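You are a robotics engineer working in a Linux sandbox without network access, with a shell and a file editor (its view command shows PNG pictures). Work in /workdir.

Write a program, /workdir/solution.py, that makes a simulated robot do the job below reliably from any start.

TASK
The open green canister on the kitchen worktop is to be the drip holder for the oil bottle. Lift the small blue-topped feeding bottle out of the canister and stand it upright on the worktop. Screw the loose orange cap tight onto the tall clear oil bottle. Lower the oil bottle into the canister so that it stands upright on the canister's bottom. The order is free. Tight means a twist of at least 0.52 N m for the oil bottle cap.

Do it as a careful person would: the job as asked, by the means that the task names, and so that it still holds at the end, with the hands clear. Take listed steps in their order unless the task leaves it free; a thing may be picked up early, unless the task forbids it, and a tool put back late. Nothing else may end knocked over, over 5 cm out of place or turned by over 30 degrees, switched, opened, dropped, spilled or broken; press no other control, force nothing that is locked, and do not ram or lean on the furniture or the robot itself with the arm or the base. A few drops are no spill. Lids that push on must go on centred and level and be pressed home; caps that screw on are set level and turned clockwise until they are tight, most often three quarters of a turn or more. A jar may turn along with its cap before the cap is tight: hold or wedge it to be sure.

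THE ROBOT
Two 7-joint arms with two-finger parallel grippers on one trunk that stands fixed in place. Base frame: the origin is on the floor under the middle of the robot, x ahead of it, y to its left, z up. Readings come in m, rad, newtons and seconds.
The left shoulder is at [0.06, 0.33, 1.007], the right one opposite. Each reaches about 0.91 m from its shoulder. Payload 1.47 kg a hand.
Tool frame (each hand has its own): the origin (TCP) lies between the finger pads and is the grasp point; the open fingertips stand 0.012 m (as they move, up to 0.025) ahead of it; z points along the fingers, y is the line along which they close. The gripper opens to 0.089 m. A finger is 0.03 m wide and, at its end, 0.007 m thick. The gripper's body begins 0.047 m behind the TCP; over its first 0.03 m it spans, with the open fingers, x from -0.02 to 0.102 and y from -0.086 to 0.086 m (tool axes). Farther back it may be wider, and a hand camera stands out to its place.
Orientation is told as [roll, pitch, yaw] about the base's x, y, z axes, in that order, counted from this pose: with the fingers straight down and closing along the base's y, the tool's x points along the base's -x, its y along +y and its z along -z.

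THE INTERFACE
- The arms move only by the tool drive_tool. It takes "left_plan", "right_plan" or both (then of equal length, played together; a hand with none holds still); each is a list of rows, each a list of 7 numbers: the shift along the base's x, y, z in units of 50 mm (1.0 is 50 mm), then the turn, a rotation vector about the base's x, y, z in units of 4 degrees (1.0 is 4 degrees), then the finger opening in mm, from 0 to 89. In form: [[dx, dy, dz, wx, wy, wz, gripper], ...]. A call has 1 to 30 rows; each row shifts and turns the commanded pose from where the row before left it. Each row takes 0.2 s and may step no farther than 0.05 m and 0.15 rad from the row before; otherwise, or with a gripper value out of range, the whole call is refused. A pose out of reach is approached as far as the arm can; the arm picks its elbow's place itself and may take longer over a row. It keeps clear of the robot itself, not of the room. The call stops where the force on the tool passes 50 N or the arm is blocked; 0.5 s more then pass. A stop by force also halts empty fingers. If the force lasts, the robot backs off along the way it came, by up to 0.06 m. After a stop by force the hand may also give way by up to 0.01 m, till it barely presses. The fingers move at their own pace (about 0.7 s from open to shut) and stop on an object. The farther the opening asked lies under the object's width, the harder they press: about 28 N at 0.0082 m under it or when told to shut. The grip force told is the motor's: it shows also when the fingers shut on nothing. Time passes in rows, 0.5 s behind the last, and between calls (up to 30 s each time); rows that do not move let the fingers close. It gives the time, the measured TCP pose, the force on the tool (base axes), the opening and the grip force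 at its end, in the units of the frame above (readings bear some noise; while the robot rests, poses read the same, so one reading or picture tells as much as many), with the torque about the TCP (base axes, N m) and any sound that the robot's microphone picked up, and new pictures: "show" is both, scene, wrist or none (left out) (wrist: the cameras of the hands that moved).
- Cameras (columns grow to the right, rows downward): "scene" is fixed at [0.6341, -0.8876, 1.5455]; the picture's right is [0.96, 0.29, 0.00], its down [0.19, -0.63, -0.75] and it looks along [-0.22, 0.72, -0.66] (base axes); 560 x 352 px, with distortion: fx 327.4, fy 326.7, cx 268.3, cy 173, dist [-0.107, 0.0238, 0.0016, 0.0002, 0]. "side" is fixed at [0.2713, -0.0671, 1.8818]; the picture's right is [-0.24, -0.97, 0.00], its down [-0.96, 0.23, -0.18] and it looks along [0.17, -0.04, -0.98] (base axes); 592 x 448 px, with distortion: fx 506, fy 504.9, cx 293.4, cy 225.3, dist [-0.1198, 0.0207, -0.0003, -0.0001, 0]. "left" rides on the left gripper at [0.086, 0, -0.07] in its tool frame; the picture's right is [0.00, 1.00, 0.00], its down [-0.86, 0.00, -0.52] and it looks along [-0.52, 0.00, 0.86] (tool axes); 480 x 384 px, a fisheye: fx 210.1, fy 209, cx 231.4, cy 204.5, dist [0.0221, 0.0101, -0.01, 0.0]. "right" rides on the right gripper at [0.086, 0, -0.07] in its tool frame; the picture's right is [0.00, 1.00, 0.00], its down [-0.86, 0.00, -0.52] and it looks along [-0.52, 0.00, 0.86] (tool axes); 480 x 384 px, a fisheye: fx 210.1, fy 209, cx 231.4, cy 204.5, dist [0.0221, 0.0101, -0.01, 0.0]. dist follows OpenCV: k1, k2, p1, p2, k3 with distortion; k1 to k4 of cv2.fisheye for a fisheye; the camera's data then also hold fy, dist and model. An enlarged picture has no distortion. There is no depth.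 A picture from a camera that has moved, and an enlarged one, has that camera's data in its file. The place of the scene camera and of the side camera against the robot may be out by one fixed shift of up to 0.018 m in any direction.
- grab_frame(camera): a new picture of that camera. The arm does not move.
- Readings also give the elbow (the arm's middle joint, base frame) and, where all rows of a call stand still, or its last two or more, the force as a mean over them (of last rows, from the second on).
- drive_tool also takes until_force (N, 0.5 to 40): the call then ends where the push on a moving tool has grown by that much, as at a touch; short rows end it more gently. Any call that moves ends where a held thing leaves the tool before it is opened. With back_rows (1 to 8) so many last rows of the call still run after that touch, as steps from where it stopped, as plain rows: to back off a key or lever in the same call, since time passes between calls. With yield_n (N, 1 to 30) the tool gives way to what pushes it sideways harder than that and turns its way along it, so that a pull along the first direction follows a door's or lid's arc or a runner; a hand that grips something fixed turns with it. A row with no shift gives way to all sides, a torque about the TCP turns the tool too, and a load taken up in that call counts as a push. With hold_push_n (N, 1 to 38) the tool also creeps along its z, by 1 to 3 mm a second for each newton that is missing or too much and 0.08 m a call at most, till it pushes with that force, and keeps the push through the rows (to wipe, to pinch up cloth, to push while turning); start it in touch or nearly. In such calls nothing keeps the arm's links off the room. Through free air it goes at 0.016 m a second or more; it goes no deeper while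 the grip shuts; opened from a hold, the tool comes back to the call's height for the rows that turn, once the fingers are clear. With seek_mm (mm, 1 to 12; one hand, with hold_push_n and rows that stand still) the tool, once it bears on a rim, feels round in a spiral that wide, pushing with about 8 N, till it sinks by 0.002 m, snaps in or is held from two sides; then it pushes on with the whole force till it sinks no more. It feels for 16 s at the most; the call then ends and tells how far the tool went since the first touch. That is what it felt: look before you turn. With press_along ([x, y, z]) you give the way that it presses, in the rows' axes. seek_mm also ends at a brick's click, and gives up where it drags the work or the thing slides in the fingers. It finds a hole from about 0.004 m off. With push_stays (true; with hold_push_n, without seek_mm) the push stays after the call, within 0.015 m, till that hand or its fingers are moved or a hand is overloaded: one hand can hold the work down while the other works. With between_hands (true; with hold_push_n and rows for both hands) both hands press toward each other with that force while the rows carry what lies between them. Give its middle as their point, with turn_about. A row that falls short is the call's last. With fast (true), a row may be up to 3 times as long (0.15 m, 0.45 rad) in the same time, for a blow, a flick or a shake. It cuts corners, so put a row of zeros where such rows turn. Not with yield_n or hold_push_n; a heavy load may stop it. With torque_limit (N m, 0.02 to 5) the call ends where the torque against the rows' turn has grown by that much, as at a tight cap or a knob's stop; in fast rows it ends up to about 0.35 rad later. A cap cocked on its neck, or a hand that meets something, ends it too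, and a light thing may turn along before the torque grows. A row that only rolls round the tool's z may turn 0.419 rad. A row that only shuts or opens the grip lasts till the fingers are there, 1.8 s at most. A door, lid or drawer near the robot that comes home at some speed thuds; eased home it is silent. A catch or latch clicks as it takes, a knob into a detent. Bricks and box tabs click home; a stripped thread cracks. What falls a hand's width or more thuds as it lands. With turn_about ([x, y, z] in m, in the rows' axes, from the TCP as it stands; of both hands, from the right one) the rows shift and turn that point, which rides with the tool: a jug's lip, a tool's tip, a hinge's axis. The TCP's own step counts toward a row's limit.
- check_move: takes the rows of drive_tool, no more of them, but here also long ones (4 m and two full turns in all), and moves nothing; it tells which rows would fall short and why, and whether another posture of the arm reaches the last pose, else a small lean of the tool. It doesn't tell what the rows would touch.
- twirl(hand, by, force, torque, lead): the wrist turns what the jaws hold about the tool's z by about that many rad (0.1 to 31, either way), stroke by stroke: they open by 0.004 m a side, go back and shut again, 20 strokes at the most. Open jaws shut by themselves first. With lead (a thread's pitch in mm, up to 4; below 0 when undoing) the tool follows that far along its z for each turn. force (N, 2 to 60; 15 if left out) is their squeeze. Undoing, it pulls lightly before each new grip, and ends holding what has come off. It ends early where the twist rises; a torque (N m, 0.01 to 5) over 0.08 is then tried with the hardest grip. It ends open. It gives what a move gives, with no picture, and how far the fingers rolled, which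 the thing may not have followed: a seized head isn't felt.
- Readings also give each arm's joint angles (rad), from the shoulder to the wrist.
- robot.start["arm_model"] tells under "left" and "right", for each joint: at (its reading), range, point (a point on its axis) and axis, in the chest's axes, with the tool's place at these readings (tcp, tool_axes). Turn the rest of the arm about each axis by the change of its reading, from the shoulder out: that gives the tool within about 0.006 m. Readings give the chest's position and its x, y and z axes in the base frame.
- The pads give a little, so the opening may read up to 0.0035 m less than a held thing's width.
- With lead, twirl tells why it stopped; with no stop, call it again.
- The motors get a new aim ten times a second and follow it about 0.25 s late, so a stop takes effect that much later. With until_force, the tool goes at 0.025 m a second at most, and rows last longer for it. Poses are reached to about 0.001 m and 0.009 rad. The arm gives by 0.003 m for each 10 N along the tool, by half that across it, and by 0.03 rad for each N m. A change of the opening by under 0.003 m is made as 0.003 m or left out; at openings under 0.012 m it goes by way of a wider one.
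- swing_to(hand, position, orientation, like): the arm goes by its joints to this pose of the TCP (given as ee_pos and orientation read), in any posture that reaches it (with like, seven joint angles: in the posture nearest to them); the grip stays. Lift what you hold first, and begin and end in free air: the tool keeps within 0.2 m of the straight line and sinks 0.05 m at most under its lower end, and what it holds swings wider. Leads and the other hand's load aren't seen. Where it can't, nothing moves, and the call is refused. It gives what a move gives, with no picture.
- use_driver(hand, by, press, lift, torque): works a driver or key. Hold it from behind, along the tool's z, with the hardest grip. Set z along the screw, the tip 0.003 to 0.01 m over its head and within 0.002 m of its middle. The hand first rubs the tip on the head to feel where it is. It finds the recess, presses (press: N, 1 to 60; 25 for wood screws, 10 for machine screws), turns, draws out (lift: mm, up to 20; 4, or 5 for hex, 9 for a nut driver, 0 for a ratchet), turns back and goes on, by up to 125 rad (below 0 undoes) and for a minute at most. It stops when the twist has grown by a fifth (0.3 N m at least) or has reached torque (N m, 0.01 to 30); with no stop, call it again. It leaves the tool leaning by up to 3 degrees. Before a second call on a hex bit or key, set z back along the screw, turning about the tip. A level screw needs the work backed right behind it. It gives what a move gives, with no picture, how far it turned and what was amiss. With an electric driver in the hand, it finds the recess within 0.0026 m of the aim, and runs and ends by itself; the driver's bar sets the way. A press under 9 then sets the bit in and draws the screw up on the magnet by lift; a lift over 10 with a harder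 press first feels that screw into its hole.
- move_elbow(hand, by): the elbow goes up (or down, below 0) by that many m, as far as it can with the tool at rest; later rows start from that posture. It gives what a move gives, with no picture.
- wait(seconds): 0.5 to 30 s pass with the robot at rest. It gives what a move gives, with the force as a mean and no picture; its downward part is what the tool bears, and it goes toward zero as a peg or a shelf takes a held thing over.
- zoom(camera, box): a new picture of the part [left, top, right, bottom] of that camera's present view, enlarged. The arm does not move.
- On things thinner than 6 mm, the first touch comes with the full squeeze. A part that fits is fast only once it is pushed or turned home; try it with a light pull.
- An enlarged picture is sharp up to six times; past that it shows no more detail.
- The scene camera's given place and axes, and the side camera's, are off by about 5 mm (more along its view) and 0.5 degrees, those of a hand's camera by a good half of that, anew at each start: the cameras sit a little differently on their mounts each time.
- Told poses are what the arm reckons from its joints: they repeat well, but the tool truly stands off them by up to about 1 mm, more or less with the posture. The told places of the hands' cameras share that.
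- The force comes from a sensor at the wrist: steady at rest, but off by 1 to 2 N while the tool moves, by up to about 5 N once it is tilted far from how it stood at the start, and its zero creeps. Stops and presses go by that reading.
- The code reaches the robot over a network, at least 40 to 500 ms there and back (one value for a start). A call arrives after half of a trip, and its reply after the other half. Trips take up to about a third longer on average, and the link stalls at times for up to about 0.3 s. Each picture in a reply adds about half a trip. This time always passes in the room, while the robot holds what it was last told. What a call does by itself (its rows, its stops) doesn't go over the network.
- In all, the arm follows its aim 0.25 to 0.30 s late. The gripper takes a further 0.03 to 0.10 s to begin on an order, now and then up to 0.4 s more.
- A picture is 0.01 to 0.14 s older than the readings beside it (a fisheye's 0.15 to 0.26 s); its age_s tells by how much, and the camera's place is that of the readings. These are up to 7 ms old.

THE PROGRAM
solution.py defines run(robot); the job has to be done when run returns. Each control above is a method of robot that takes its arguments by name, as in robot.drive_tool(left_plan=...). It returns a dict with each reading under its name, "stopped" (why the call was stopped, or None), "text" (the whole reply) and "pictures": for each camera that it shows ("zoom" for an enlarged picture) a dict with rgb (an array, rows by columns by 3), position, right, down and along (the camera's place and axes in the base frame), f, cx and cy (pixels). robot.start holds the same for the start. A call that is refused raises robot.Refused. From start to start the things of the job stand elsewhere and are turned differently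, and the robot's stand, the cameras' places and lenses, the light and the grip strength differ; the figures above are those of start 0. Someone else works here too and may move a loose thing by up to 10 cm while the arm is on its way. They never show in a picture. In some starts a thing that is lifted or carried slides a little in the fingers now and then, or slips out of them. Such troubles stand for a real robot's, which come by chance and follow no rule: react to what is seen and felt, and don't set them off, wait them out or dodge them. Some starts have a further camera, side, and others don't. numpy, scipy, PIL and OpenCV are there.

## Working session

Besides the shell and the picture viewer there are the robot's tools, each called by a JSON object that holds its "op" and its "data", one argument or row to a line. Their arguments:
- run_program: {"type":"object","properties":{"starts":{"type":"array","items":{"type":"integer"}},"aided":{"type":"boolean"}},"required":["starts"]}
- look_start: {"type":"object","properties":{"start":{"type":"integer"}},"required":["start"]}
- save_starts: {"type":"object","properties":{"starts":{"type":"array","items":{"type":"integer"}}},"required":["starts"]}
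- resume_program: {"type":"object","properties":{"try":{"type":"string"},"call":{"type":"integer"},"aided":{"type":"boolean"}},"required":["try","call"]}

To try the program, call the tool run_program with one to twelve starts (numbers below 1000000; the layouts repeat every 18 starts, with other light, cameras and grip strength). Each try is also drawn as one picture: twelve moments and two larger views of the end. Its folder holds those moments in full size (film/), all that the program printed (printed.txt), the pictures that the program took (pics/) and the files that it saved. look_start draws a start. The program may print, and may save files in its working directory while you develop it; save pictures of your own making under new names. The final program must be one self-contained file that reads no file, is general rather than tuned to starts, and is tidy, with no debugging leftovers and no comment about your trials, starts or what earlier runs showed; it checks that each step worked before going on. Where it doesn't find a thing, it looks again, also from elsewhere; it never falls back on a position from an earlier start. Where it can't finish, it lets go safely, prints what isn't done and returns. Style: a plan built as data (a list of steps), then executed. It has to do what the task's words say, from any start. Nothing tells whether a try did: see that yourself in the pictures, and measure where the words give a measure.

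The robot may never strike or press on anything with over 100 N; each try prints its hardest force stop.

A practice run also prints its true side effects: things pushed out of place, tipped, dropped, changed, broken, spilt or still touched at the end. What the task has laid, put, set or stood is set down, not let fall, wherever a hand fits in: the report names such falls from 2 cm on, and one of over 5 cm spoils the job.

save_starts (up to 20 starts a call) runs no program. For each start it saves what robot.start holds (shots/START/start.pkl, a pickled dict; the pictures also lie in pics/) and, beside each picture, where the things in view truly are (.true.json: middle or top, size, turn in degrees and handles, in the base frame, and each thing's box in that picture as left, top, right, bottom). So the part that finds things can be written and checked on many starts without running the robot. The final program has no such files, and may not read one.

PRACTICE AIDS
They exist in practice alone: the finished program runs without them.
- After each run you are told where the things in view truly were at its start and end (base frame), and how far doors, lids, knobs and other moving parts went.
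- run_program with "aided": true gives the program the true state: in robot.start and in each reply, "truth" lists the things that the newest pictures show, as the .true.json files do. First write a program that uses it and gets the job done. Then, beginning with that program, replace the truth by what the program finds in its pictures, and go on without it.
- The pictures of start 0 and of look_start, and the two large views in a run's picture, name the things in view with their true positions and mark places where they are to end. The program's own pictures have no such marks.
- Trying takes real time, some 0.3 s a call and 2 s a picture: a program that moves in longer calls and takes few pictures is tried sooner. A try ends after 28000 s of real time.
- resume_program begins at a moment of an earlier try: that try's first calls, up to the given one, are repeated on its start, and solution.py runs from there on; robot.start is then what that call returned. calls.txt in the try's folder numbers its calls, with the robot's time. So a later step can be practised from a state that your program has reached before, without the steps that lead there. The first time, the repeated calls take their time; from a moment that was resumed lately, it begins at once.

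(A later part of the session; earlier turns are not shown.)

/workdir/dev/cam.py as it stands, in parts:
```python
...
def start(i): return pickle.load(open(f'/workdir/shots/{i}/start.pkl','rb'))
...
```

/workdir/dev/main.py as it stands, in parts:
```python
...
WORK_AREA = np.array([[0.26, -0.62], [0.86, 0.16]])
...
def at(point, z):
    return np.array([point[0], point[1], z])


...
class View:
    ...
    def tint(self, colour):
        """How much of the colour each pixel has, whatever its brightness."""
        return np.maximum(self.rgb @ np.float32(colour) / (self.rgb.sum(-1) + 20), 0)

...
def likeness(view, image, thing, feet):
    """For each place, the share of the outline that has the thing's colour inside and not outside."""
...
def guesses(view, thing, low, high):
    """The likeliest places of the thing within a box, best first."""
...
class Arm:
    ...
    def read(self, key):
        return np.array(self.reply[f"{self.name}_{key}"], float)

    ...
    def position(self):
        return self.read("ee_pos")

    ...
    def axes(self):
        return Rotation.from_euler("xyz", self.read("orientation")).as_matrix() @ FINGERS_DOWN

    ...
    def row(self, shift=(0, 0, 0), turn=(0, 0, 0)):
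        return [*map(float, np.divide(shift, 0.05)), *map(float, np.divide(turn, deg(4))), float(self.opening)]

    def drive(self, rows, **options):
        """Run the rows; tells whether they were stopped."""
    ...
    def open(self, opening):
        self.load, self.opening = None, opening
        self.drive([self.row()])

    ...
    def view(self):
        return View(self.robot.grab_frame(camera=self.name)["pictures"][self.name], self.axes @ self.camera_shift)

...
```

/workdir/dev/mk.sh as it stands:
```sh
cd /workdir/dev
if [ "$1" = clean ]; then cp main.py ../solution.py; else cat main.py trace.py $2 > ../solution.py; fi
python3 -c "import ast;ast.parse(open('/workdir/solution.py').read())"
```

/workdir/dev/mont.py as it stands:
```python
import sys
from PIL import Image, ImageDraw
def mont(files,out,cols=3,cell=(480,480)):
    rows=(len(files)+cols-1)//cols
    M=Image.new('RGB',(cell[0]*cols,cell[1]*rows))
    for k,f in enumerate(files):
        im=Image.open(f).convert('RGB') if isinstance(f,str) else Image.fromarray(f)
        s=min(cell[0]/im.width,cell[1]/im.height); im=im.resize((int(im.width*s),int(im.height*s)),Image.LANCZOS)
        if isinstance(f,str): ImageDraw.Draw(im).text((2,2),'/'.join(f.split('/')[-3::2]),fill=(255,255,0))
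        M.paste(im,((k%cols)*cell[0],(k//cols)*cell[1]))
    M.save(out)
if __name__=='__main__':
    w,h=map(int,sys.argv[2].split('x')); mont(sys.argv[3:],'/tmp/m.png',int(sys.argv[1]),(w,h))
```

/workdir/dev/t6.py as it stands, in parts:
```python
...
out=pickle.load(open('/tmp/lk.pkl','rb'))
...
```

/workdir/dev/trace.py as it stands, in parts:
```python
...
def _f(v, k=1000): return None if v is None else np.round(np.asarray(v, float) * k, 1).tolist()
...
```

{"op": "resume_program", "data": {
  "try": "013_start24",
  "call": 56,
  "aided": true
}}

```text
start 24: the program ran to its end; ended at 76 s after 13 calls; force stops 0; side effects: oil bottle is still touched; picture: runs/015_start24/film.png
truly, at the start (base frame, m): feeding bottle middle [0.59, -0.04, 0.879], turned -90.0 degrees; terrazzo worktop top [0.51, -0.23, 0.8], turned -90.0 degrees; oil bottle middle [0.366, -0.193, 0.899], turned -139.0 degrees; canister middle [0.59, -0.04, 0.871], turned -90.0 degrees; oil bottle cap middle [0.42, -0.05, 0.81], turned -90.0 degrees; soup bowl middle [0.78, 0.07, 1.272], turned -90.0 degrees; steel fork middle [0.725, 0.0, 0.889], turned -178.0 degrees
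truly, at the end (base frame, m): feeding bottle middle [0.59, -0.04, 0.879], turned -90.0 degrees; terrazzo worktop top [0.51, -0.23, 0.8], turned -90.0 degrees; oil bottle middle [0.427, -0.257, 0.899], turned -146.0 degrees; canister middle [0.59, -0.04, 0.871], turned -90.0 degrees; oil bottle cap middle [0.415, -0.205, 0.841], turned -45.0 degrees; egg dish middle [0.75, -0.29, 0.816], turned -90.0 degrees; egg middle [0.757, -0.243, 0.823], turned -5.0 degrees; egg middle [0.756, -0.289, 0.823], turned -2.0 degrees; egg middle [0.756, -0.335, 0.823], turned 0.0 degrees; steel fork middle [0.725, 0.0, 0.889], turned -178.0 degrees; rice paddle middle [0.76, -0.01, 0.899], turned 0.0 degrees; cutlery holder middle [0.75, -0.003, 0.85], turned -90.0 degrees; salt packet middle [0.78, -0.46, 0.856], turned -90.0 degrees; canister lid middle [0.83, -0.12, 0.805], turned -90.0 degrees; soup bowl middle [0.78, 0.07, 1.272], turned -90.0 degrees; training cup middle [0.831, 0.037, 0.946], turned -12.0 degrees
{'name': 'oil bottle cap', 'centre': [0.419, -0.05, 0.829], 'size': [0.042, 0.042, 0.02], 'yaw': -90.0, 'tilt': 0, 'foot_top_z': [0.819, 0.839]}
t64.8 845.8 w 41.6 f 27.4 [1.2, 0.3, 16.8] 
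t65.7 864.8 w 41.6 f 28.2 [0.8, 0.0, 16.8] 
t66.5 883.6 w 41.6 f 27.6 [1.6, -0.0, 16.6] 
t67.4 902.7 w 41.6 f 27.9 [1.4, 0.2, 16.7] 
t68.3 921.4 w 41.6 f 27.7 [1.3, -0.4, 16.4] 
t69.2 941.1 w 41.6 f 28.0 [1.2, 0.2, 17.1] 
t70.1 960.0 w 41.6 f 27.8 [1.4, 0.4, 17.0] 
t70.9 978.2 w 41.6 f 27.8 [1.5, -0.2, 16.2] 
t71.8 997.3 w 41.6 f 27.8 [1.0, 0.4, 16.3] 
t72.7 1016.7 w 41.6 f 27.8 [1.9, -0.3, 16.7] 
t73.5 1035.6 w 41.6 f 27.9 [1.0, -0.3, 16.6] 
t74.4 1055.1 w 41.6 f 27.2 [1.2, 0.7, 16.1] 
t75.5 1073.7 w 13.9 f 2.7 [-133.5, -30.4, 220.2] stopped in row 1 (left hand): the held thing left the tool;
```

```bash
cd /workdir; python3 - <<'E'
import sys,glob; sys.path.insert(0,'dev')
from mont import mont
f=sorted(glob.glob('runs/015_start24/pics/*left.png'))[-3:]
print(f); g=sorted(glob.glob('runs/015_start24/film/*.png'))[-3:]
mont(f+g,'/tmp/m.png',3,(480,384))
E
```

```text
['runs/015_start24/pics/079_left.png', 'runs/015_start24/pics/080_left.png', 'runs/015_start24/pics/082_left.png']
```

View /tmp/m.png

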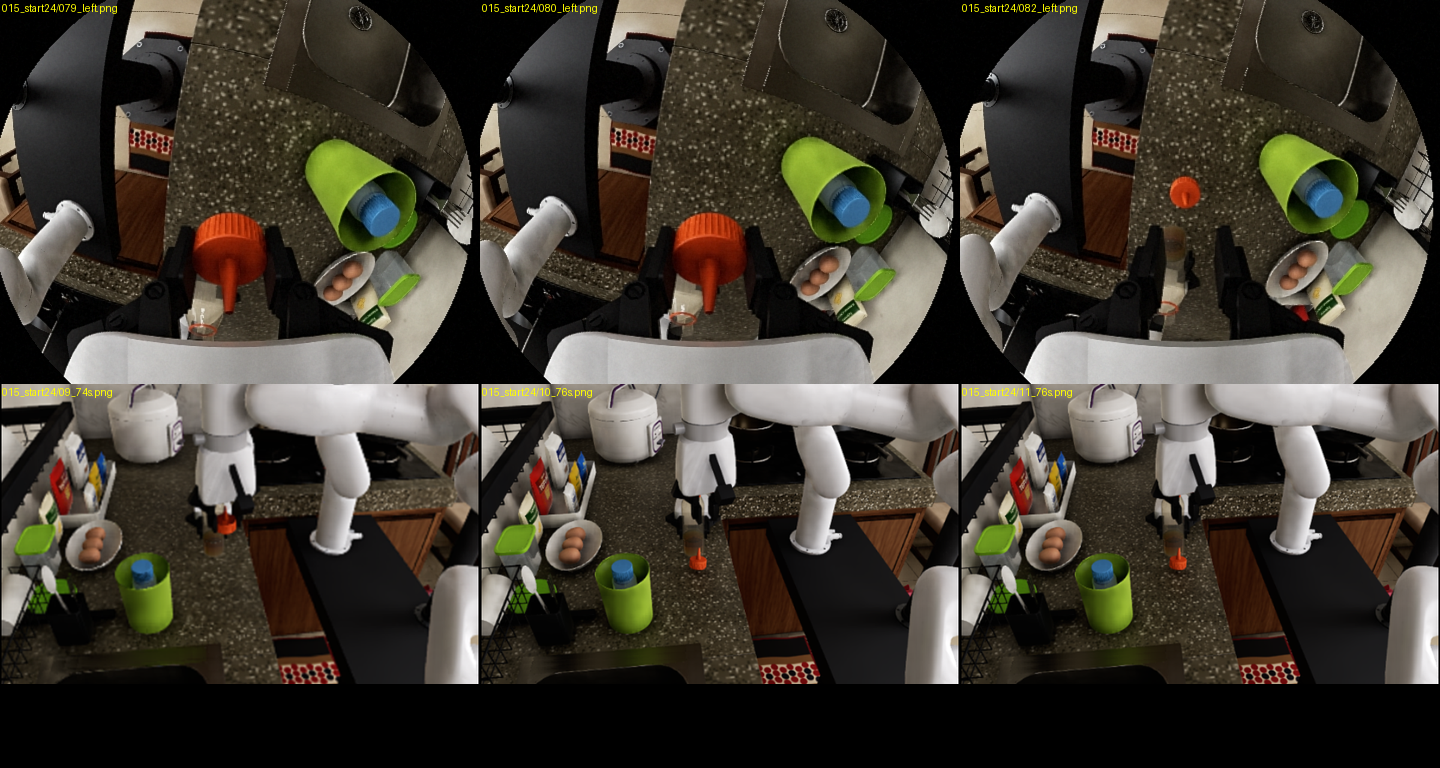

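```bash
cd /workdir; sed -n 50,57p runs/013_start24/calls.txt; cat > dev/x2.py <<'E'

def run(robot):
    L = Arm(robot, "left"); L.opening = 38.5
    L.drive([L.row()])
    for k in range(18):
        r = robot.drive_tool(left_plan=[L.row((0, 0, 0.019 if k < 14 else 0))], show="wrist"); L.reply = r
        t = next((e for e in r["truth"] if e.get("name") == "oil bottle cap"), None)
        rel = t and L.axes.T @ (np.array(t["centre"]) - L.position)
        print("t%.1f" % r["t"], _f(L.position[2]), "w", _f(L.read("grip_width")), "f", r["left_finger_force"], t and (_f(rel), t["tilt"]), (r["stopped"] or "")[:60])
        if t is None or rel[2] > .1: break
    robot.wait(seconds=2)
E
sh dev/mk.sh dev x2.py
```

```text
50 55.8 s drive_tool
51 56.8 s drive_tool
52 61.1 s drive_tool
53 62.2 s drive_tool
54 63.8 s drive_tool
55 63.8 s grab_frame
56 64.0 s zoom
57 65.8 s drive_tool
```

{"op": "resume_program", "data": {
  "try": "013_start24",
  "call": 53,
  "aided": true
}}

```text
start 24: the program ran to its end; ended at 72 s after 8 calls; force stops 0; side effects: oil bottle is still touched; picture: runs/016_start24/film.png
truly, at the start (base frame, m): feeding bottle middle [0.59, -0.04, 0.879], turned -90.0 degrees; terrazzo worktop top [0.51, -0.23, 0.8], turned -90.0 degrees; oil bottle middle [0.366, -0.193, 0.899], turned -139.0 degrees; canister middle [0.59, -0.04, 0.871], turned -90.0 degrees; oil bottle cap middle [0.42, -0.05, 0.81], turned -90.0 degrees; soup bowl middle [0.78, 0.07, 1.272], turned -90.0 degrees; steel fork middle [0.725, 0.0, 0.889], turned -178.0 degrees
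truly, at the end (base frame, m): feeding bottle middle [0.59, -0.04, 0.879], turned -90.0 degrees; terrazzo worktop top [0.51, -0.23, 0.8], turned -90.0 degrees; oil bottle middle [0.427, -0.257, 0.899], turned -146.0 degrees; canister middle [0.59, -0.04, 0.871], turned -90.0 degrees; oil bottle cap middle [0.425, -0.138, 0.823], turned 160.0 degrees; steel fork middle [0.725, 0.0, 0.889], turned -178.0 degrees; egg dish middle [0.75, -0.29, 0.816], turned -90.0 degrees; egg middle [0.757, -0.243, 0.823], turned -5.0 degrees; egg middle [0.756, -0.289, 0.823], turned -2.0 degrees; egg middle [0.756, -0.335, 0.823], turned 0.0 degrees; rice paddle middle [0.76, -0.01, 0.899], turned 0.0 degrees; cutlery holder middle [0.75, -0.003, 0.85], turned -90.0 degrees; salt packet middle [0.78, -0.46, 0.856], turned -90.0 degrees; training cup middle [0.831, 0.037, 0.946], turned -12.0 degrees; canister lid middle [0.83, -0.12, 0.805], turned -90.0 degrees; chilli box lid middle [0.875, -0.235, 0.896], turned -90.0 degrees
  t63.8 l n1  [419.6, -51.3, 826.6] att [103.3, -0.3] F [0.0, 0.0, 0.2] Mz 0.00 w 41.6 j7 1.92  
t64.6 846.3 w 41.6 f 16.0 ([1.4, 0.1, 17.3], 0) 
t65.4 864.5 w 41.6 f 16.4 ([1.2, 0.0, 16.5], 0) 
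t66.7 883.7 w 37.6 f 0.1 ([-42.7, 11.8, 60.8], 122) stopped in row 1 (left hand): the held thing left the tool; 
t67.6 902.5 w 37.6 f 0.0 ([-82.0, -6.1, 79.8], 123) 
t68.4 921.8 w 37.6 f 0.0 ([-85.3, -16.3, 99.2], 123) 
t69.3 940.4 w 37.6 f 0.1 ([-85.2, -15.8, 117.8], 122)
```

```bash
cd /workdir; cat > dev/held.py <<'E'
import sys,glob,re,numpy as np
for d in sorted(sum((glob.glob(f'/workdir/runs/{p}*') for p in sys.argv[1:]),[]),key=lambda s:(s.split('/')[-1][:3],int(s.split('start')[1]))):
    step=None;ref=None;out=[];w=99;last=None
    for l in open(d+'/out.txt'):
        if l.startswith('STEP'): step=l[5:].strip()
        m=re.match(r'  t[\d.]+ (\w) n\d+ (\{.*\})? ?\[([^\]]*)\].* w ([\d.]+)',l)
        if m:
            hand=m[1]; pos=np.array(eval(m[3])); 
            if 'STOP' in l and 'changed by' in l and hand=='r' and ('bring' in step or 'room' in step): out.append('B%.0f'%(pos[2]-800))
        m=re.match(r'    FIND (\w) (.*?) \[.*rel \[([^\]]*)\]',l)
        if m:
            last=(m[1],m[2],np.array(eval(m[3])))
            if ref and ref[:2]==last[:2] and np.linalg.norm(last[2]-ref[2])<32:
                dd=last[2]-ref[2]
                if np.linalg.norm(dd)>1.8: out.append('%s%s'%(m[2][:4],np.round(dd[[0,2]]).astype(int).tolist()))
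                ref=last
        m=re.match(r'    SHIFT (\w)\w* \[([^\]]*)\]',l)
        if m:
            sh=np.array(eval(m[2])); prev=globals().get('S',{}).get((d,m[1]),np.zeros(3)); globals().setdefault('S',{})[(d,m[1])]=sh
            ref=(last[0],last[1],last[2]+sh-prev)
        if 'left the tool' in l: out.append('LOST')
    print(d.split('/')[-1],' '.join(out))
E
python3 dev/held.py 012 013
```

```text
012_start0 B77
012_start8 
012_start11 B77 feed[-2, 2] capp[-1, -1] capp[1, -1]
012_start14 B75 B75 B75 capp[0, 1] capp[0, -2] capp[-1, -1]
013_start8 B71 B71 feed[-2, 3] capp[-1, -2]
013_start14 B77 B77
013_start19 B73 feed[1, 0] feed[1, 0]
013_start20 B76 capp[-1, -1] capp[2, 2]
013_start21 B75
013_start22 B75 feed[-1, -1] capp[-1, -1]
013_start23 B77 feed[2, 0]
013_start24 B76 LOST
013_start25 LOST B77
013_start27 B79 B75
013_start28 B67
013_start35 B75 B75 feed[2, 0]
```

```bash
cd /workdir/dev; python3 - <<'E'
import re,glob,numpy as np,kin,cam
np.set_printoptions(precision=3,suppress=True)
A=kin.Arm(cam.start(0),'right')
for d in sorted(glob.glob('../runs/013*')):
    L=open(d+'/out.txt').read().split('\n');step=None;seen=set()
    for l in L:
        if l.startswith('STEP'): step=l[5:]
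        if l.startswith('  END') and step in('take hold of the oil bottle',) or (l.startswith('  END') and step=='find the things' and d.endswith(('25','23'))):
            q=eval(l.split('qR')[1]); x,R,P,_=A.fk(q)
            print(d[-7:],step[:8],np.array(q).round(2),'tcp',x,'elbow',P[3],'wrist',P[5])
E
grep "^  t" ../runs/013_start25/out.txt | grep " r n" | sed -n 3,34p | cut -c1-110 | awk '{print $1,$4,$5,$6,$8,$9,$NF}' | head -32
```

```text
start14 take hol [-0.08  0.37 -0.05  2.51  1.49  1.61 -2.88] tcp [ 0.406 -0.127  0.877] elbow [ 0.214 -0.345  1.261] wrist [ 0.376 -0.372  0.951]
start19 take hol [-0.5   0.86  0.62  1.82  1.85  0.94 -2.8 ] tcp [ 0.706 -0.135  0.872] elbow [ 0.294 -0.422  1.166] wrist [ 0.548 -0.327  0.943]
start20 take hol [-0.51  0.61 -0.3   2.09  0.95  1.99 -2.88] tcp [ 0.393 -0.384  0.875] elbow [ 0.235 -0.445  1.218] wrist [ 0.365 -0.63   0.949]
start21 take hol [-0.58  0.66  0.26  2.01  1.53  1.42 -2.66] tcp [ 0.609 -0.268  0.875] elbow [ 0.252 -0.439  1.207] wrist [ 0.479 -0.482  0.942]
start22 take hol [-0.68  0.72  0.24  1.9   1.43  1.48 -2.6 ] tcp [ 0.615 -0.337  0.875] elbow [ 0.248 -0.466  1.193] wrist [ 0.478 -0.546  0.94 ]
start23 find the [-0.85 -0.98  0.78  2.08  0.73  1.3  -0.17] tcp [ 0.45  -0.158  1.17 ] elbow [-0.059 -0.138  1.201] wrist [ 0.261 -0.145  1.345]
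start23 take hol [-0.64  0.68 -0.16  1.94  1.05  1.95 -2.75] tcp [ 0.455 -0.412  0.877] elbow [ 0.236 -0.47   1.202] wrist [ 0.393 -0.653  0.947]
start24 take hol [-0.12  0.38 -0.21  2.52  1.26  1.73 -2.92] tcp [ 0.371 -0.184  0.875] elbow [ 0.214 -0.359  1.26 ] wrist [ 0.36  -0.431  0.949]
start25 find the [ 0.95 -0.54 -0.29  2.1  -0.51  1.17  0.78] tcp [ 0.451 -0.16   1.17 ] elbow [ 0.01  -0.426  1.284] wrist [ 0.279 -0.212  1.357]
start25 find the [ 0.39 -0.52  0.1   2.12 -0.21  1.07  0.54] tcp [ 0.45 -0.16  1.17] elbow [-0.034 -0.362  1.287] wrist [ 0.271 -0.2    1.352]
start25 find the [ 0.04 -0.56  0.36  2.13 -0.01  1.06  0.4 ] tcp [ 0.449 -0.159  1.17 ] elbow [-0.054 -0.316  1.281] wrist [ 0.266 -0.188  1.349]
start25 find the [-0.31 -0.66  0.57  2.12  0.25  1.08  0.19] tcp [ 0.45  -0.16   1.169] elbow [-0.069 -0.259  1.266] wrist [ 0.263 -0.176  1.346]
start25 take hol [-0.22  0.93 -0.75  1.77  1.33  2.31 -2.81] tcp [ 0.476 -0.448  0.877] elbow [ 0.304 -0.42   1.151] wrist [ 0.409 -0.687  0.949]
start27 take hol [-0.26  0.46  0.06  2.33  1.55  1.54 -2.79] tcp [ 0.495 -0.167  0.88 ] elbow [ 0.232 -0.373  1.246] wrist [ 0.421 -0.404  0.952]
start28 take hol [-0.44  0.7   0.42  2.03  1.77  1.19 -2.76] tcp [ 0.632 -0.151  0.867] elbow [ 0.272 -0.407  1.201] wrist [ 0.5   -0.361  0.938]
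start35 take hol [-0.27  0.45 -0.04  2.37  1.41  1.64 -2.83] tcp [ 0.454 -0.193  0.875] elbow [ 0.228 -0.378  1.248] wrist [ 0.4   -0.436  0.947]
_start8 take hol [-0.23  0.48  0.13  2.34  1.63  1.49 -2.82] tcp [ 0.494 -0.132  0.871] elbow [ 0.238 -0.365  1.243] wrist [ 0.421 -0.369  0.944]
t25.0 [456.4, -558.3, 1122.0] [80.0, 55.0] -1.19
t28.0 [454.6, -556.6, 1050.7] [80.5, 83.8] stopp
t29.4 [454.5, -556.7, 1090.3] [80.5, 83.9] -1.29
t31.6 [446.5, -604.3, 1112.4] [80.4, 83.9] -1.29
t36.9 [400.1, -340.1, 1169.0] [-0.3, 30.0] 0.21
t39.6 [450.2, -160.4, 1169.6] [0.2, 29.8] 0.54
t50.1 [456.9, -558.9, 1122.0] [80.1, 55.1] -1.43
t52.4 [455.8, -555.6, 1033.8] [80.3, 89.7] ri
t54.6 [456.7, -555.0, 1031.7] [80.4, 89.4] rig
t55.7 [456.8, -556.4, 1030.2] [80.3, 88.9] stopp
t57.1 [457.1, -556.2, 1069.4] [80.3, 89.1] ri
t58.6 [448.5, -604.9, 1112.1] [80.4, 89.1] -1.41
t63.9 [401.4, -339.8, 1170.0] [0.3, 30.1] -0.00
t66.6 [449.4, -159.3, 1170.4] [-0.3, 29.8] 0.40
t76.8 [455.9, -559.0, 1122.0] [80.3, 55.2] -1.63
t79.0 [456.9, -557.9, 1027.2] [80.4, 90.0] -1.76
t81.2 [456.5, -556.4, 1027.0] [80.3, 89.9] -1.76
t82.5 [457.3, -556.2, 999.0] [80.5, 89.4] stopp
t83.7 [456.8, -556.6, 1039.8] [80.4, 89.4] -1.74
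t85.4 [449.0, -605.1, 1111.8] [80.3, 89.3] -1.58
t90.7 [398.9, -339.6, 1170.0] [-0.0, 30.0] -0.20
t93.2 [450.0, -160.1, 1170.2] [0.1, 29.9] 0.19
t103.3 [456.9, -558.2, 1121.9] [80.0, 55.1] -2.36
t105.6 [457.2, -557.7, 1027.7] [80.2, 90.1] -2.49
t107.8 [455.7, -556.6, 1026.9] [80.2, 89.9] -2.49
t109.6 [457.1, -557.1, 876.5] [80.1, 90.1] -2.75
t111.1 [463.6, -512.9, 877.2] [80.2, 89.9] -2.78
t113.3 [466.1, -513.0, 877.2] [80.1, 90.0] -2.78
t116.7 {'until_force': 4} [475.6, 876.9] att 88.8
t118.6 [475.5, -448.7, 877.0] [80.2, 89.9] -2.81
t169.8 [475.1, -448.5, 889.0] [80.2, 89.9] -2.79
t172.7 [559.6, -536.3, 886.8] [90.2, 89.9] sto
```

View /workdir/runs/013_start25/film/04_83s.png

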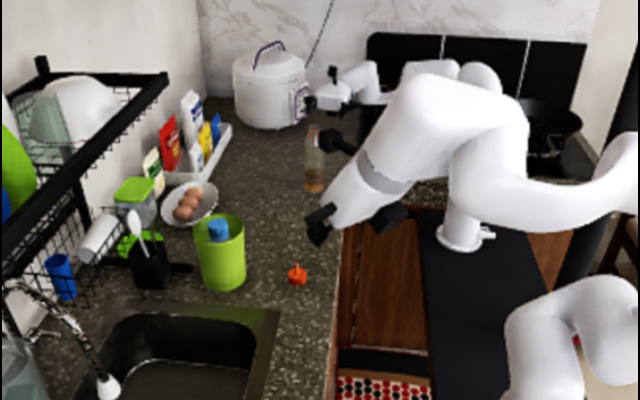

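```bash
cd /workdir/dev; python3 - <<'E'
import re,glob,numpy as np,kin,cam
np.set_printoptions(precision=2,suppress=True,linewidth=200)
A=kin.Arm(cam.start(0),'right');B=kin.Arm(cam.start(0),'left')
for d in sorted(glob.glob('../runs/013*')):
    L=open(d+'/out.txt').read().split('\n');step=None
    for l in L:
        if l.startswith('STEP'): step=l[5:]
        if l.startswith('  END') and step in('unfold the arms',):
            q=eval(l.split('qR')[1]); ql=eval(l.split('qL')[1].split('qR')[0])
            print(d[-7:],'R',np.array(q),A.fk(q)[2][3],'L',np.array(ql),B.fk(ql)[2][3],end=' ')
        if l.startswith('  END') and step in('set the cap on the neck',):
            ql=eval(l.split('qL')[1].split('qR')[0]); print('seat',B.fk(ql)[2][3],end='')
        if l.startswith('  END') and step in('lower it into the canister',):
            ql=eval(l.split('qR')[1]); print(' end',A.fk(ql)[2][3],end='')
    print()
E
```

```text
start14 R [-0.82 -0.96  0.39  2.29  0.59  1.31 -0.54] [-0.07 -0.16  1.21] L [ 0.07 -0.83  0.02  2.29  0.39  1.31 -0.81] [-0.12  0.34  1.24] seat [0.11 0.09 1.17] end [ 0.11 -0.29  1.3 ]
start19 R [-0.83 -0.97  0.39  2.29  0.59  1.31 -0.54] [-0.07 -0.16  1.21] L [ 0.07 -0.83  0.02  2.29  0.39  1.32 -0.82] [-0.12  0.34  1.24] seat [0.16 0.11 1.18] end [ 0.22 -0.21  1.23]
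start20 R [-0.83 -0.96  0.39  2.29  0.59  1.31 -0.54] [-0.07 -0.16  1.21] L [ 0.06 -0.83  0.02  2.29  0.4   1.32 -0.83] [-0.12  0.34  1.24] seat [0.09 0.09 1.18] end [ 0.11 -0.27  1.29]
start21 R [-0.82 -0.97  0.39  2.3   0.59  1.31 -0.53] [-0.07 -0.16  1.21] L [ 0.06 -0.83  0.02  2.29  0.4   1.32 -0.83] [-0.12  0.34  1.24] seat [0.13 0.09 1.18] end [ 0.18 -0.23  1.26]
start22 R [-0.82 -0.96  0.39  2.29  0.59  1.31 -0.54] [-0.07 -0.16  1.21] L [ 0.06 -0.84  0.02  2.29  0.4   1.31 -0.83] [-0.12  0.34  1.24] seat [0.15 0.1  1.18] end [ 0.22 -0.24  1.24]
start23 R [-0.83 -0.97  0.4   2.3   0.59  1.31 -0.54] [-0.07 -0.16  1.21] L [ 0.07 -0.83  0.02  2.29  0.39  1.32 -0.82] [-0.12  0.34  1.24] seat [0.12 0.09 1.18] end [ 0.18 -0.24  1.26]
start24 R [-0.82 -0.96  0.39  2.29  0.58  1.31 -0.54] [-0.07 -0.16  1.21] L [ 0.   -0.84  0.05  2.29  0.43  1.33 -0.86] [-0.12  0.33  1.24] 
start25 R [ 0.81 -0.99 -0.42  2.29 -0.6   1.32  0.5 ] [-0.07 -0.5   1.21] L [ 0.07 -0.84  0.02  2.3   0.39  1.31 -0.82] [-0.12  0.34  1.24] 
start27 R [-0.82 -0.96  0.39  2.3   0.59  1.31 -0.54] [-0.07 -0.16  1.21] L [ 0.03 -0.83  0.04  2.29  0.41  1.33 -0.84] [-0.12  0.33  1.24] 
start28 R [-0.83 -0.97  0.39  2.3   0.59  1.31 -0.54] [-0.07 -0.16  1.21] L [ 0.07 -0.83  0.02  2.29  0.39  1.31 -0.82] [-0.12  0.34  1.24] seat [0.14 0.1  1.17] end [ 0.16 -0.22  1.26]
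start35 R [-0.82 -0.97  0.39  2.3   0.59  1.31 -0.54] [-0.07 -0.16  1.21] L [ 0.03 -0.84  0.04  2.29  0.41  1.32 -0.84] [-0.12  0.33  1.24] seat [0.02 0.11 1.21]
_start8 R [-0.82 -0.96  0.39  2.3   0.59  1.31 -0.53] [-0.07 -0.16  1.21] L [ 0.06 -0.83  0.02  2.29  0.39  1.32 -0.82] [-0.12  0.34  1.24] seat [0.13 0.09 1.17] end [ 0.18 -0.25  1.27]
```

```bash
cd /workdir; grep -c seek_mm runs/01[23]*/out.txt | tr '\n' ' '; echo; for d in runs/013*; do awk '/STEP set the cap/{f=1} /STEP screw/{f=0} f' $d/out.txt | grep "^  t\|FIND l open" | tail -6 | sed 's/.*\[\([0-9.]*, -\?[0-9.]*\), [0-9.]*\] \(att\|rel\).*/\1/' | tr '\n' '|'; echo; done; for d in runs/013*; do awk '/STEP screw/{f=1} /STEP let go/{f=0} f' $d/out.txt | grep -o "Mz [-0-9.]*\|FIND l cap \[[^]]*\]" | tr '\n' ' ' | sed 's/Mz //g'; echo; done
```

```text
runs/012_start0/out.txt:0 runs/012_start11/out.txt:0 runs/012_start14/out.txt:0 runs/012_start8/out.txt:0 runs/013_start14/out.txt:0 runs/013_start19/out.txt:1 runs/013_start20/out.txt:0 runs/013_start21/out.txt:0 runs/013_start22/out.txt:1 runs/013_start23/out.txt:1 runs/013_start24/out.txt:0 runs/013_start25/out.txt:0 runs/013_start27/out.txt:0 runs/013_start28/out.txt:1 runs/013_start35/out.txt:0 runs/013_start8/out.txt:0 
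436.1, -170.5|436.0, -164.1|436.3, -166.5|435.4, -166.5|435.4, -166.7|436.2, -167.3|
531.7, -75.6|530.5, -78.5|532.1, -80.9|531.9, -81.9|531.7, -82.5|532.7, -79.8|
411.1, -183.8|412.2, -180.3|411.5, -177.1|411.0, -178.5|410.5, -178.5|410.7, -178.9|
474.2, -138.7|476.1, -131.8|474.4, -133.0|473.8, -134.7|474.0, -134.4|474.8, -134.8|
515.9, -92.0|515.0, -91.3|515.5, -92.5|516.0, -93.8|515.6, -94.5|517.9, -91.2|
459.3, -140.2|459.0, -143.1|459.9, -145.7|459.5, -146.9|458.9, -146.9|460.2, -144.2|



499.7, -108.1|498.2, -114.7|497.1, -117.4|497.5, -117.4|497.1, -117.6|499.9, -114.7|
403.5, -60.5|403.5, -51.5|402.7, -55.2|402.9, -58.3|402.9, -57.2|403.5, -57.4|
466.4, -148.2|468.0, -139.7|466.7, -143.8|466.3, -145.9|467.2, -146.4|467.4, -146.4|
-0.44 FIND l cap [437.1, -167.2, 980.7] -0.01 0.00 0.00 0.36 0.45 0.52 0.60 0.69 0.78 -0.01 
-0.46 FIND l cap [533.3, -79.6, 980.8] 0.00 -0.01 -0.01 0.42 0.47 0.55 0.64 0.72 0.00 
-0.47 FIND l cap [409.9, -179.0, 981.0] 0.01 0.00 -0.01 0.45 0.45 0.60 0.66 0.66 0.71 0.79 0.01 
-0.45 FIND l cap [473.9, -134.7, 981.2] 0.00 0.00 -0.01 0.42 0.49 0.57 0.52 0.66 0.74 0.00 
-0.45 FIND l cap [519.1, -91.9, 980.8] 0.00 0.00 0.01 0.44 0.49 0.59 0.65 0.74 0.01 
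-0.45 FIND l cap [460.2, -146.2, 981.5] -0.01 -0.01 0.03 0.44 0.51 0.60 0.67 0.75 0.00 



-0.45 FIND l cap [499.7, -115.0, 981.2] 0.01 0.00 0.00 0.43 0.51 0.58 0.67 0.74 0.01 
-0.39 FIND l cap [403.9, -57.1, 980.7] -0.01 0.00 0.00 0.48 0.57 0.64 0.73 0.00 
-0.49 FIND l cap [467.1, -145.6, 981.0] 0.00 0.00 0.01 0.46 0.53 0.61 0.66 0.77 0.00 
```

```bash
cd /workdir; for s in 19 28; do awk '/STEP set the cap/{f=1} /STEP tighten/{f=0} f' runs/013_start$s/out.txt | grep -v "END\|STEP" | sed 's/STOP.*//; s/ Mz.*//' | cut -c1-130; grep "SHIFT left" runs/013_start$s/out.txt; done
```

```text
  t81.7 l n5  [532.1, -75.8, 1079.6] att [109.5, 0.2] F [0.1, 0.4, -0.5]
  t84.5 l n10  [532.2, -75.7, 1079.7] att [-70.6, 0.3] F [0.1, 0.4, 0.1]
      fit open oil bottle guess [533.6, -83.6, 800.3] -> [531.8, -82.2, 795.5] q 0.81
    FIND l open oil bottle [532.5, -84.0, 799.6] rel [6.5, 2.5, 280.1]
  t87.9 l n10  [531.7, -75.6, 1080.1] att [108.9, 0.1] F [0.2, 0.6, 0.0]
      fit open oil bottle guess [529.8, -79.1, 798.1] -> [530.3, -77.7, 801.1] q 0.84
    FIND l open oil bottle [530.5, -78.5, 799.6] rel [-2.9, -2.0, 280.5]
      fit cap guess [530.5, -73.6, 1054.2] -> [531.4, -75.5, 1053.3] q 0.87
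    FIND l cap [531.4, -75.5, 1053.3] rel [0.2, -0.2, 26.8]
  t90.8 l n3  [532.1, -80.9, 1039.6] att [109.4, 0.1] F [0.2, 0.2, -0.2]
  t91.9 l n2  [531.9, -81.9, 1032.7] att [108.9, 0.1] F [0.3, 0.4, 0.3]
  t94.1 l n16 {'until_force': 4} [531.7, -82.5, 1024.4] att [108.9, -0.0] F [-0.1, 0.4, 0.4]
  t102.2 l n5 {'hold_push_n': 8, 'seek_mm': 5} [532.7, -79.8, 1011.1] att [108.7, -0.3] F [-0.1, -0.1, 0.4]
      fit cap guess [530.0, -73.7, 987.9] -> [532.4, -80.5, 984.0] q 0.86
    FIND l cap [532.4, -80.5, 984.0] rel [-0.4, -0.2, 27.1]
  t108.4 l n26 {'hold_push_n': 5, 'torque_limit': 0.2} [531.5, -80.9, 1008.5] att [-142.1, 0.4] F [0.4, -0.1, 0.8]
      fit cap guess [530.6, -82.7, 981.9] -> [533.3, -79.6, 980.8] q 0.88
    FIND l cap [533.3, -79.6, 980.8] rel [-2.5, 0.2, 27.7]
    SHIFT left [4.3, 0.8, -3.2]
  t85.3 l n7  [499.8, -108.2, 1080.1] att [105.3, -0.1] F [-0.1, 0.2, -0.4]
  t88.2 l n10  [500.1, -108.1, 1079.1] att [-74.8, -0.1] F [0.1, 0.0, -0.6]
      fit open oil bottle guess [498.6, -120.8, 800.3] -> [497.1, -119.6, 795.6] q 0.77
    FIND l open oil bottle [497.6, -121.4, 799.6] rel [12.7, 5.9, 279.5]
  t92.1 l n10  [499.7, -108.1, 1079.1] att [105.0, 0.0] F [0.1, 0.1, -0.3]
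      fit open oil bottle guess [497.6, -115.0, 798.2] -> [497.9, -113.4, 801.8] q 0.91
    FIND l open oil bottle [498.2, -114.7, 799.6] rel [-5.9, -4.0, 279.5]
      fit cap guess [500.4, -108.3, 1051.8] -> [500.4, -108.6, 1052.1] q 0.87
    FIND l cap [500.4, -108.6, 1052.1] rel [-0.7, 0.4, 27.0]
  t95.3 l n3  [497.1, -117.4, 1040.8] att [105.0, 0.0] F [0.1, 0.2, -0.5]
  t96.5 l n2  [497.5, -117.4, 1033.0] att [105.0, 0.1] F [0.0, 0.0, -0.2]
  t98.8 l n16 {'until_force': 4} [497.1, -117.6, 1024.3] att [105.0, 0.1] F [0.0, 0.3, 0.2]
  t106.0 l n5 {'hold_push_n': 8, 'seek_mm': 5} [499.9, -114.7, 1011.4] att [104.9, -0.2] F [0.2, -0.1, 0.1]
      fit cap guess [498.1, -110.3, 987.8] -> [500.1, -115.7, 984.4] q 0.87
    FIND l cap [500.1, -115.7, 984.4] rel [-0.9, 0.2, 27.0]
  t112.5 l n26 {'hold_push_n': 5, 'torque_limit': 0.2} [499.1, -116.3, 1008.3] att [-145.4, 0.4] F [0.8, -0.3, -0.4]
      fit cap guess [496.4, -118.0, 982.8] -> [499.7, -115.0, 981.2] q 0.88
    FIND l cap [499.7, -115.0, 981.2] rel [-1.5, 1.0, 27.0]
    SHIFT left [5.3, 5.1, 0.4]
```

```bash
cd /workdir/dev; python3 - <<'E'
import glob,os,numpy as np,off,main as M
from mont import mont
np.set_printoptions(precision=3,suppress=True)
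r='013_start35'
names=sorted(os.path.basename(f)[:-4] for f in glob.glob(f'../runs/{r}/pics/*.png'))
L=[]
for a,b in zip(names,names[1:]):
    if a.endswith('right') and b.endswith('zoom') and int(a[:3])>90 and len(L)<2:
        v=off.view(r,a); L+=[f'../runs/{r}/pics/{a}.png',f'../runs/{r}/pics/{b}.png']
        im=v.tint(M.ORANGE)
        for g in M.guesses(v,M.CAPPED,M.at(M.WORK_AREA[0],.8),M.at(M.WORK_AREA[1],.8)): print(a,g,M.likeness(v,im,M.CAPPED,g[None]))
        print(M.likeness(v,im,M.CAPPED,np.array([[.403,-.058,.8]])))
        L.append(np.repeat(np.clip(im*400,0,255).astype(np.uint8)[...,None],3,2))
mont(L,'/tmp/m.png',3,(480,400))
E
```

```text
123_right [ 0.751 -0.363  0.8  ] [0.832]
123_right [ 0.406 -0.059  0.8  ] [0.762]
123_right [ 0.821 -0.482  0.8  ] [0.647]
[0.721]
```

View /tmp/m.png

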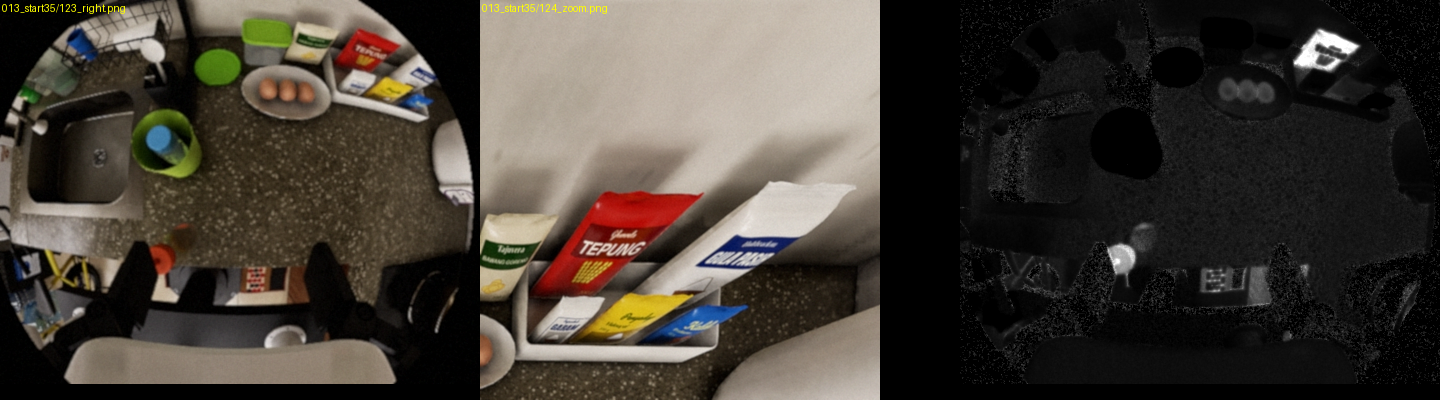

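```bash
cd /workdir/dev; cat > qs.py <<'E'
import sys,glob,re,collections,numpy as np
Q=collections.defaultdict(list)
for d in sum((glob.glob(f'/workdir/runs/{p}*') for p in sys.argv[1:]),[]):
    step=None;q=None
    for l in open(d+'/out.txt'):
        if l.startswith('STEP'): step=l[5:].strip()
        m=re.match(r'      fit (.*) guess.* q ([\d.]+)',l)
        if m:
            if q is not None: Q[(step,'rejected',qn)].append(q)
            q=float(m[2]);qn=m[1]
        m=re.match(r'    FIND (\w) (.*?) (\[|None)',l)
        if m:
            if q is not None: Q[(step,m[1] if m[3]=='[' else 'rejected',m[2])].append(q)
            q=None
for k,v in Q.items(): print(k,len(v),np.sort(v)[:5].tolist() if k[1]!='rejected' else np.sort(v)[-5:].tolist(),'med %.2f'%np.median(v))
E
python3 qs.py 013
```

```text
('find the things', 'r', 'open oil bottle') 19 [0.78, 0.79, 0.86, 0.9, 0.92] med 0.99
('find the things', 'r', 'cap') 15 [0.78, 0.8, 0.87, 0.89, 0.89] med 0.90
('find the things', 'r', 'feeding bottle') 15 [0.86, 0.88, 0.89, 0.89, 0.89] med 0.90
('find the things', 'r', 'canister') 15 [0.86, 0.87, 0.88, 0.89, 0.89] med 0.90
('take hold of the oil bottle', 'r', 'open oil bottle') 26 [0.64, 0.68, 0.68, 0.69, 0.69] med 0.77
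('make room round the cap', 'l', 'cap') 16 [0.54, 0.73, 0.77, 0.8, 0.99] med 1.00
('pick up the cap', 'l', 'cap') 63 [0.62, 0.64, 0.67, 0.82, 0.84] med 0.97
('bring the oil bottle to the cap', 'r', 'open oil bottle') 9 [0.57, 0.74, 0.77, 0.79, 0.79] med 0.79
('set the cap on the neck', 'l', 'open oil bottle') 18 [0.76, 0.77, 0.78, 0.78, 0.79] med 0.81
('set the cap on the neck', 'l', 'cap') 18 [0.86, 0.86, 0.87, 0.87, 0.87] med 0.87
('screw the cap down', 'l', 'cap') 9 [0.87, 0.87, 0.87, 0.87, 0.87] med 0.87
('find the things again', 'r', 'capped oil bottle') 9 [0.62, 0.91, 0.96, 0.99, 1.0] med 1.00
('find the things again', 'r', 'feeding bottle') 9 [0.87, 0.89, 0.91, 0.92, 0.92] med 0.92
('find the things again', 'r', 'canister') 9 [0.84, 0.88, 0.89, 0.9, 0.91] med 0.91
('take hold of the feeding bottle', 'r', 'feeding bottle') 27 [0.79, 0.81, 0.82, 0.82, 0.82] med 0.90
('stand it on the worktop', 'r', 'feeding bottle') 36 [0.74, 0.8, 0.82, 0.83, 0.83] med 0.84
('take hold of the capped bottle', 'r', 'capped oil bottle') 24 [0.89, 0.9, 0.9, 0.9, 0.9] med 0.92
('lower it into the canister', 'r', 'capped oil bottle') 32 [0.83, 0.83, 0.87, 0.88, 0.88] med 0.91
('lower it into the canister', 'l', 'canister') 16 [0.51, 0.63, 0.68, 0.69, 0.71] med 0.73
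('check the result', 'r', 'capped oil bottle') 8 [0.93, 0.94, 0.94, 0.94, 0.96] med 0.95
('check the result', 'r', 'feeding bottle') 8 [0.63, 0.64, 0.66, 0.67, 0.67] med 0.67
('check the result', 'r', 'canister') 8 [0.71, 0.72, 0.78, 0.8, 0.82] med 0.81
('make room round the cap', 'rejected', 'cap') 4 [0.19, 0.34, 0.37, 0.42] med 0.35
('find the things', 'rejected', 'cap') 68 [0.38, 0.41, 0.42, 0.47, 0.5] med 0.26
('bring the oil bottle to the cap', 'rejected', 'open oil bottle') 1 [0.5] med 0.50
```

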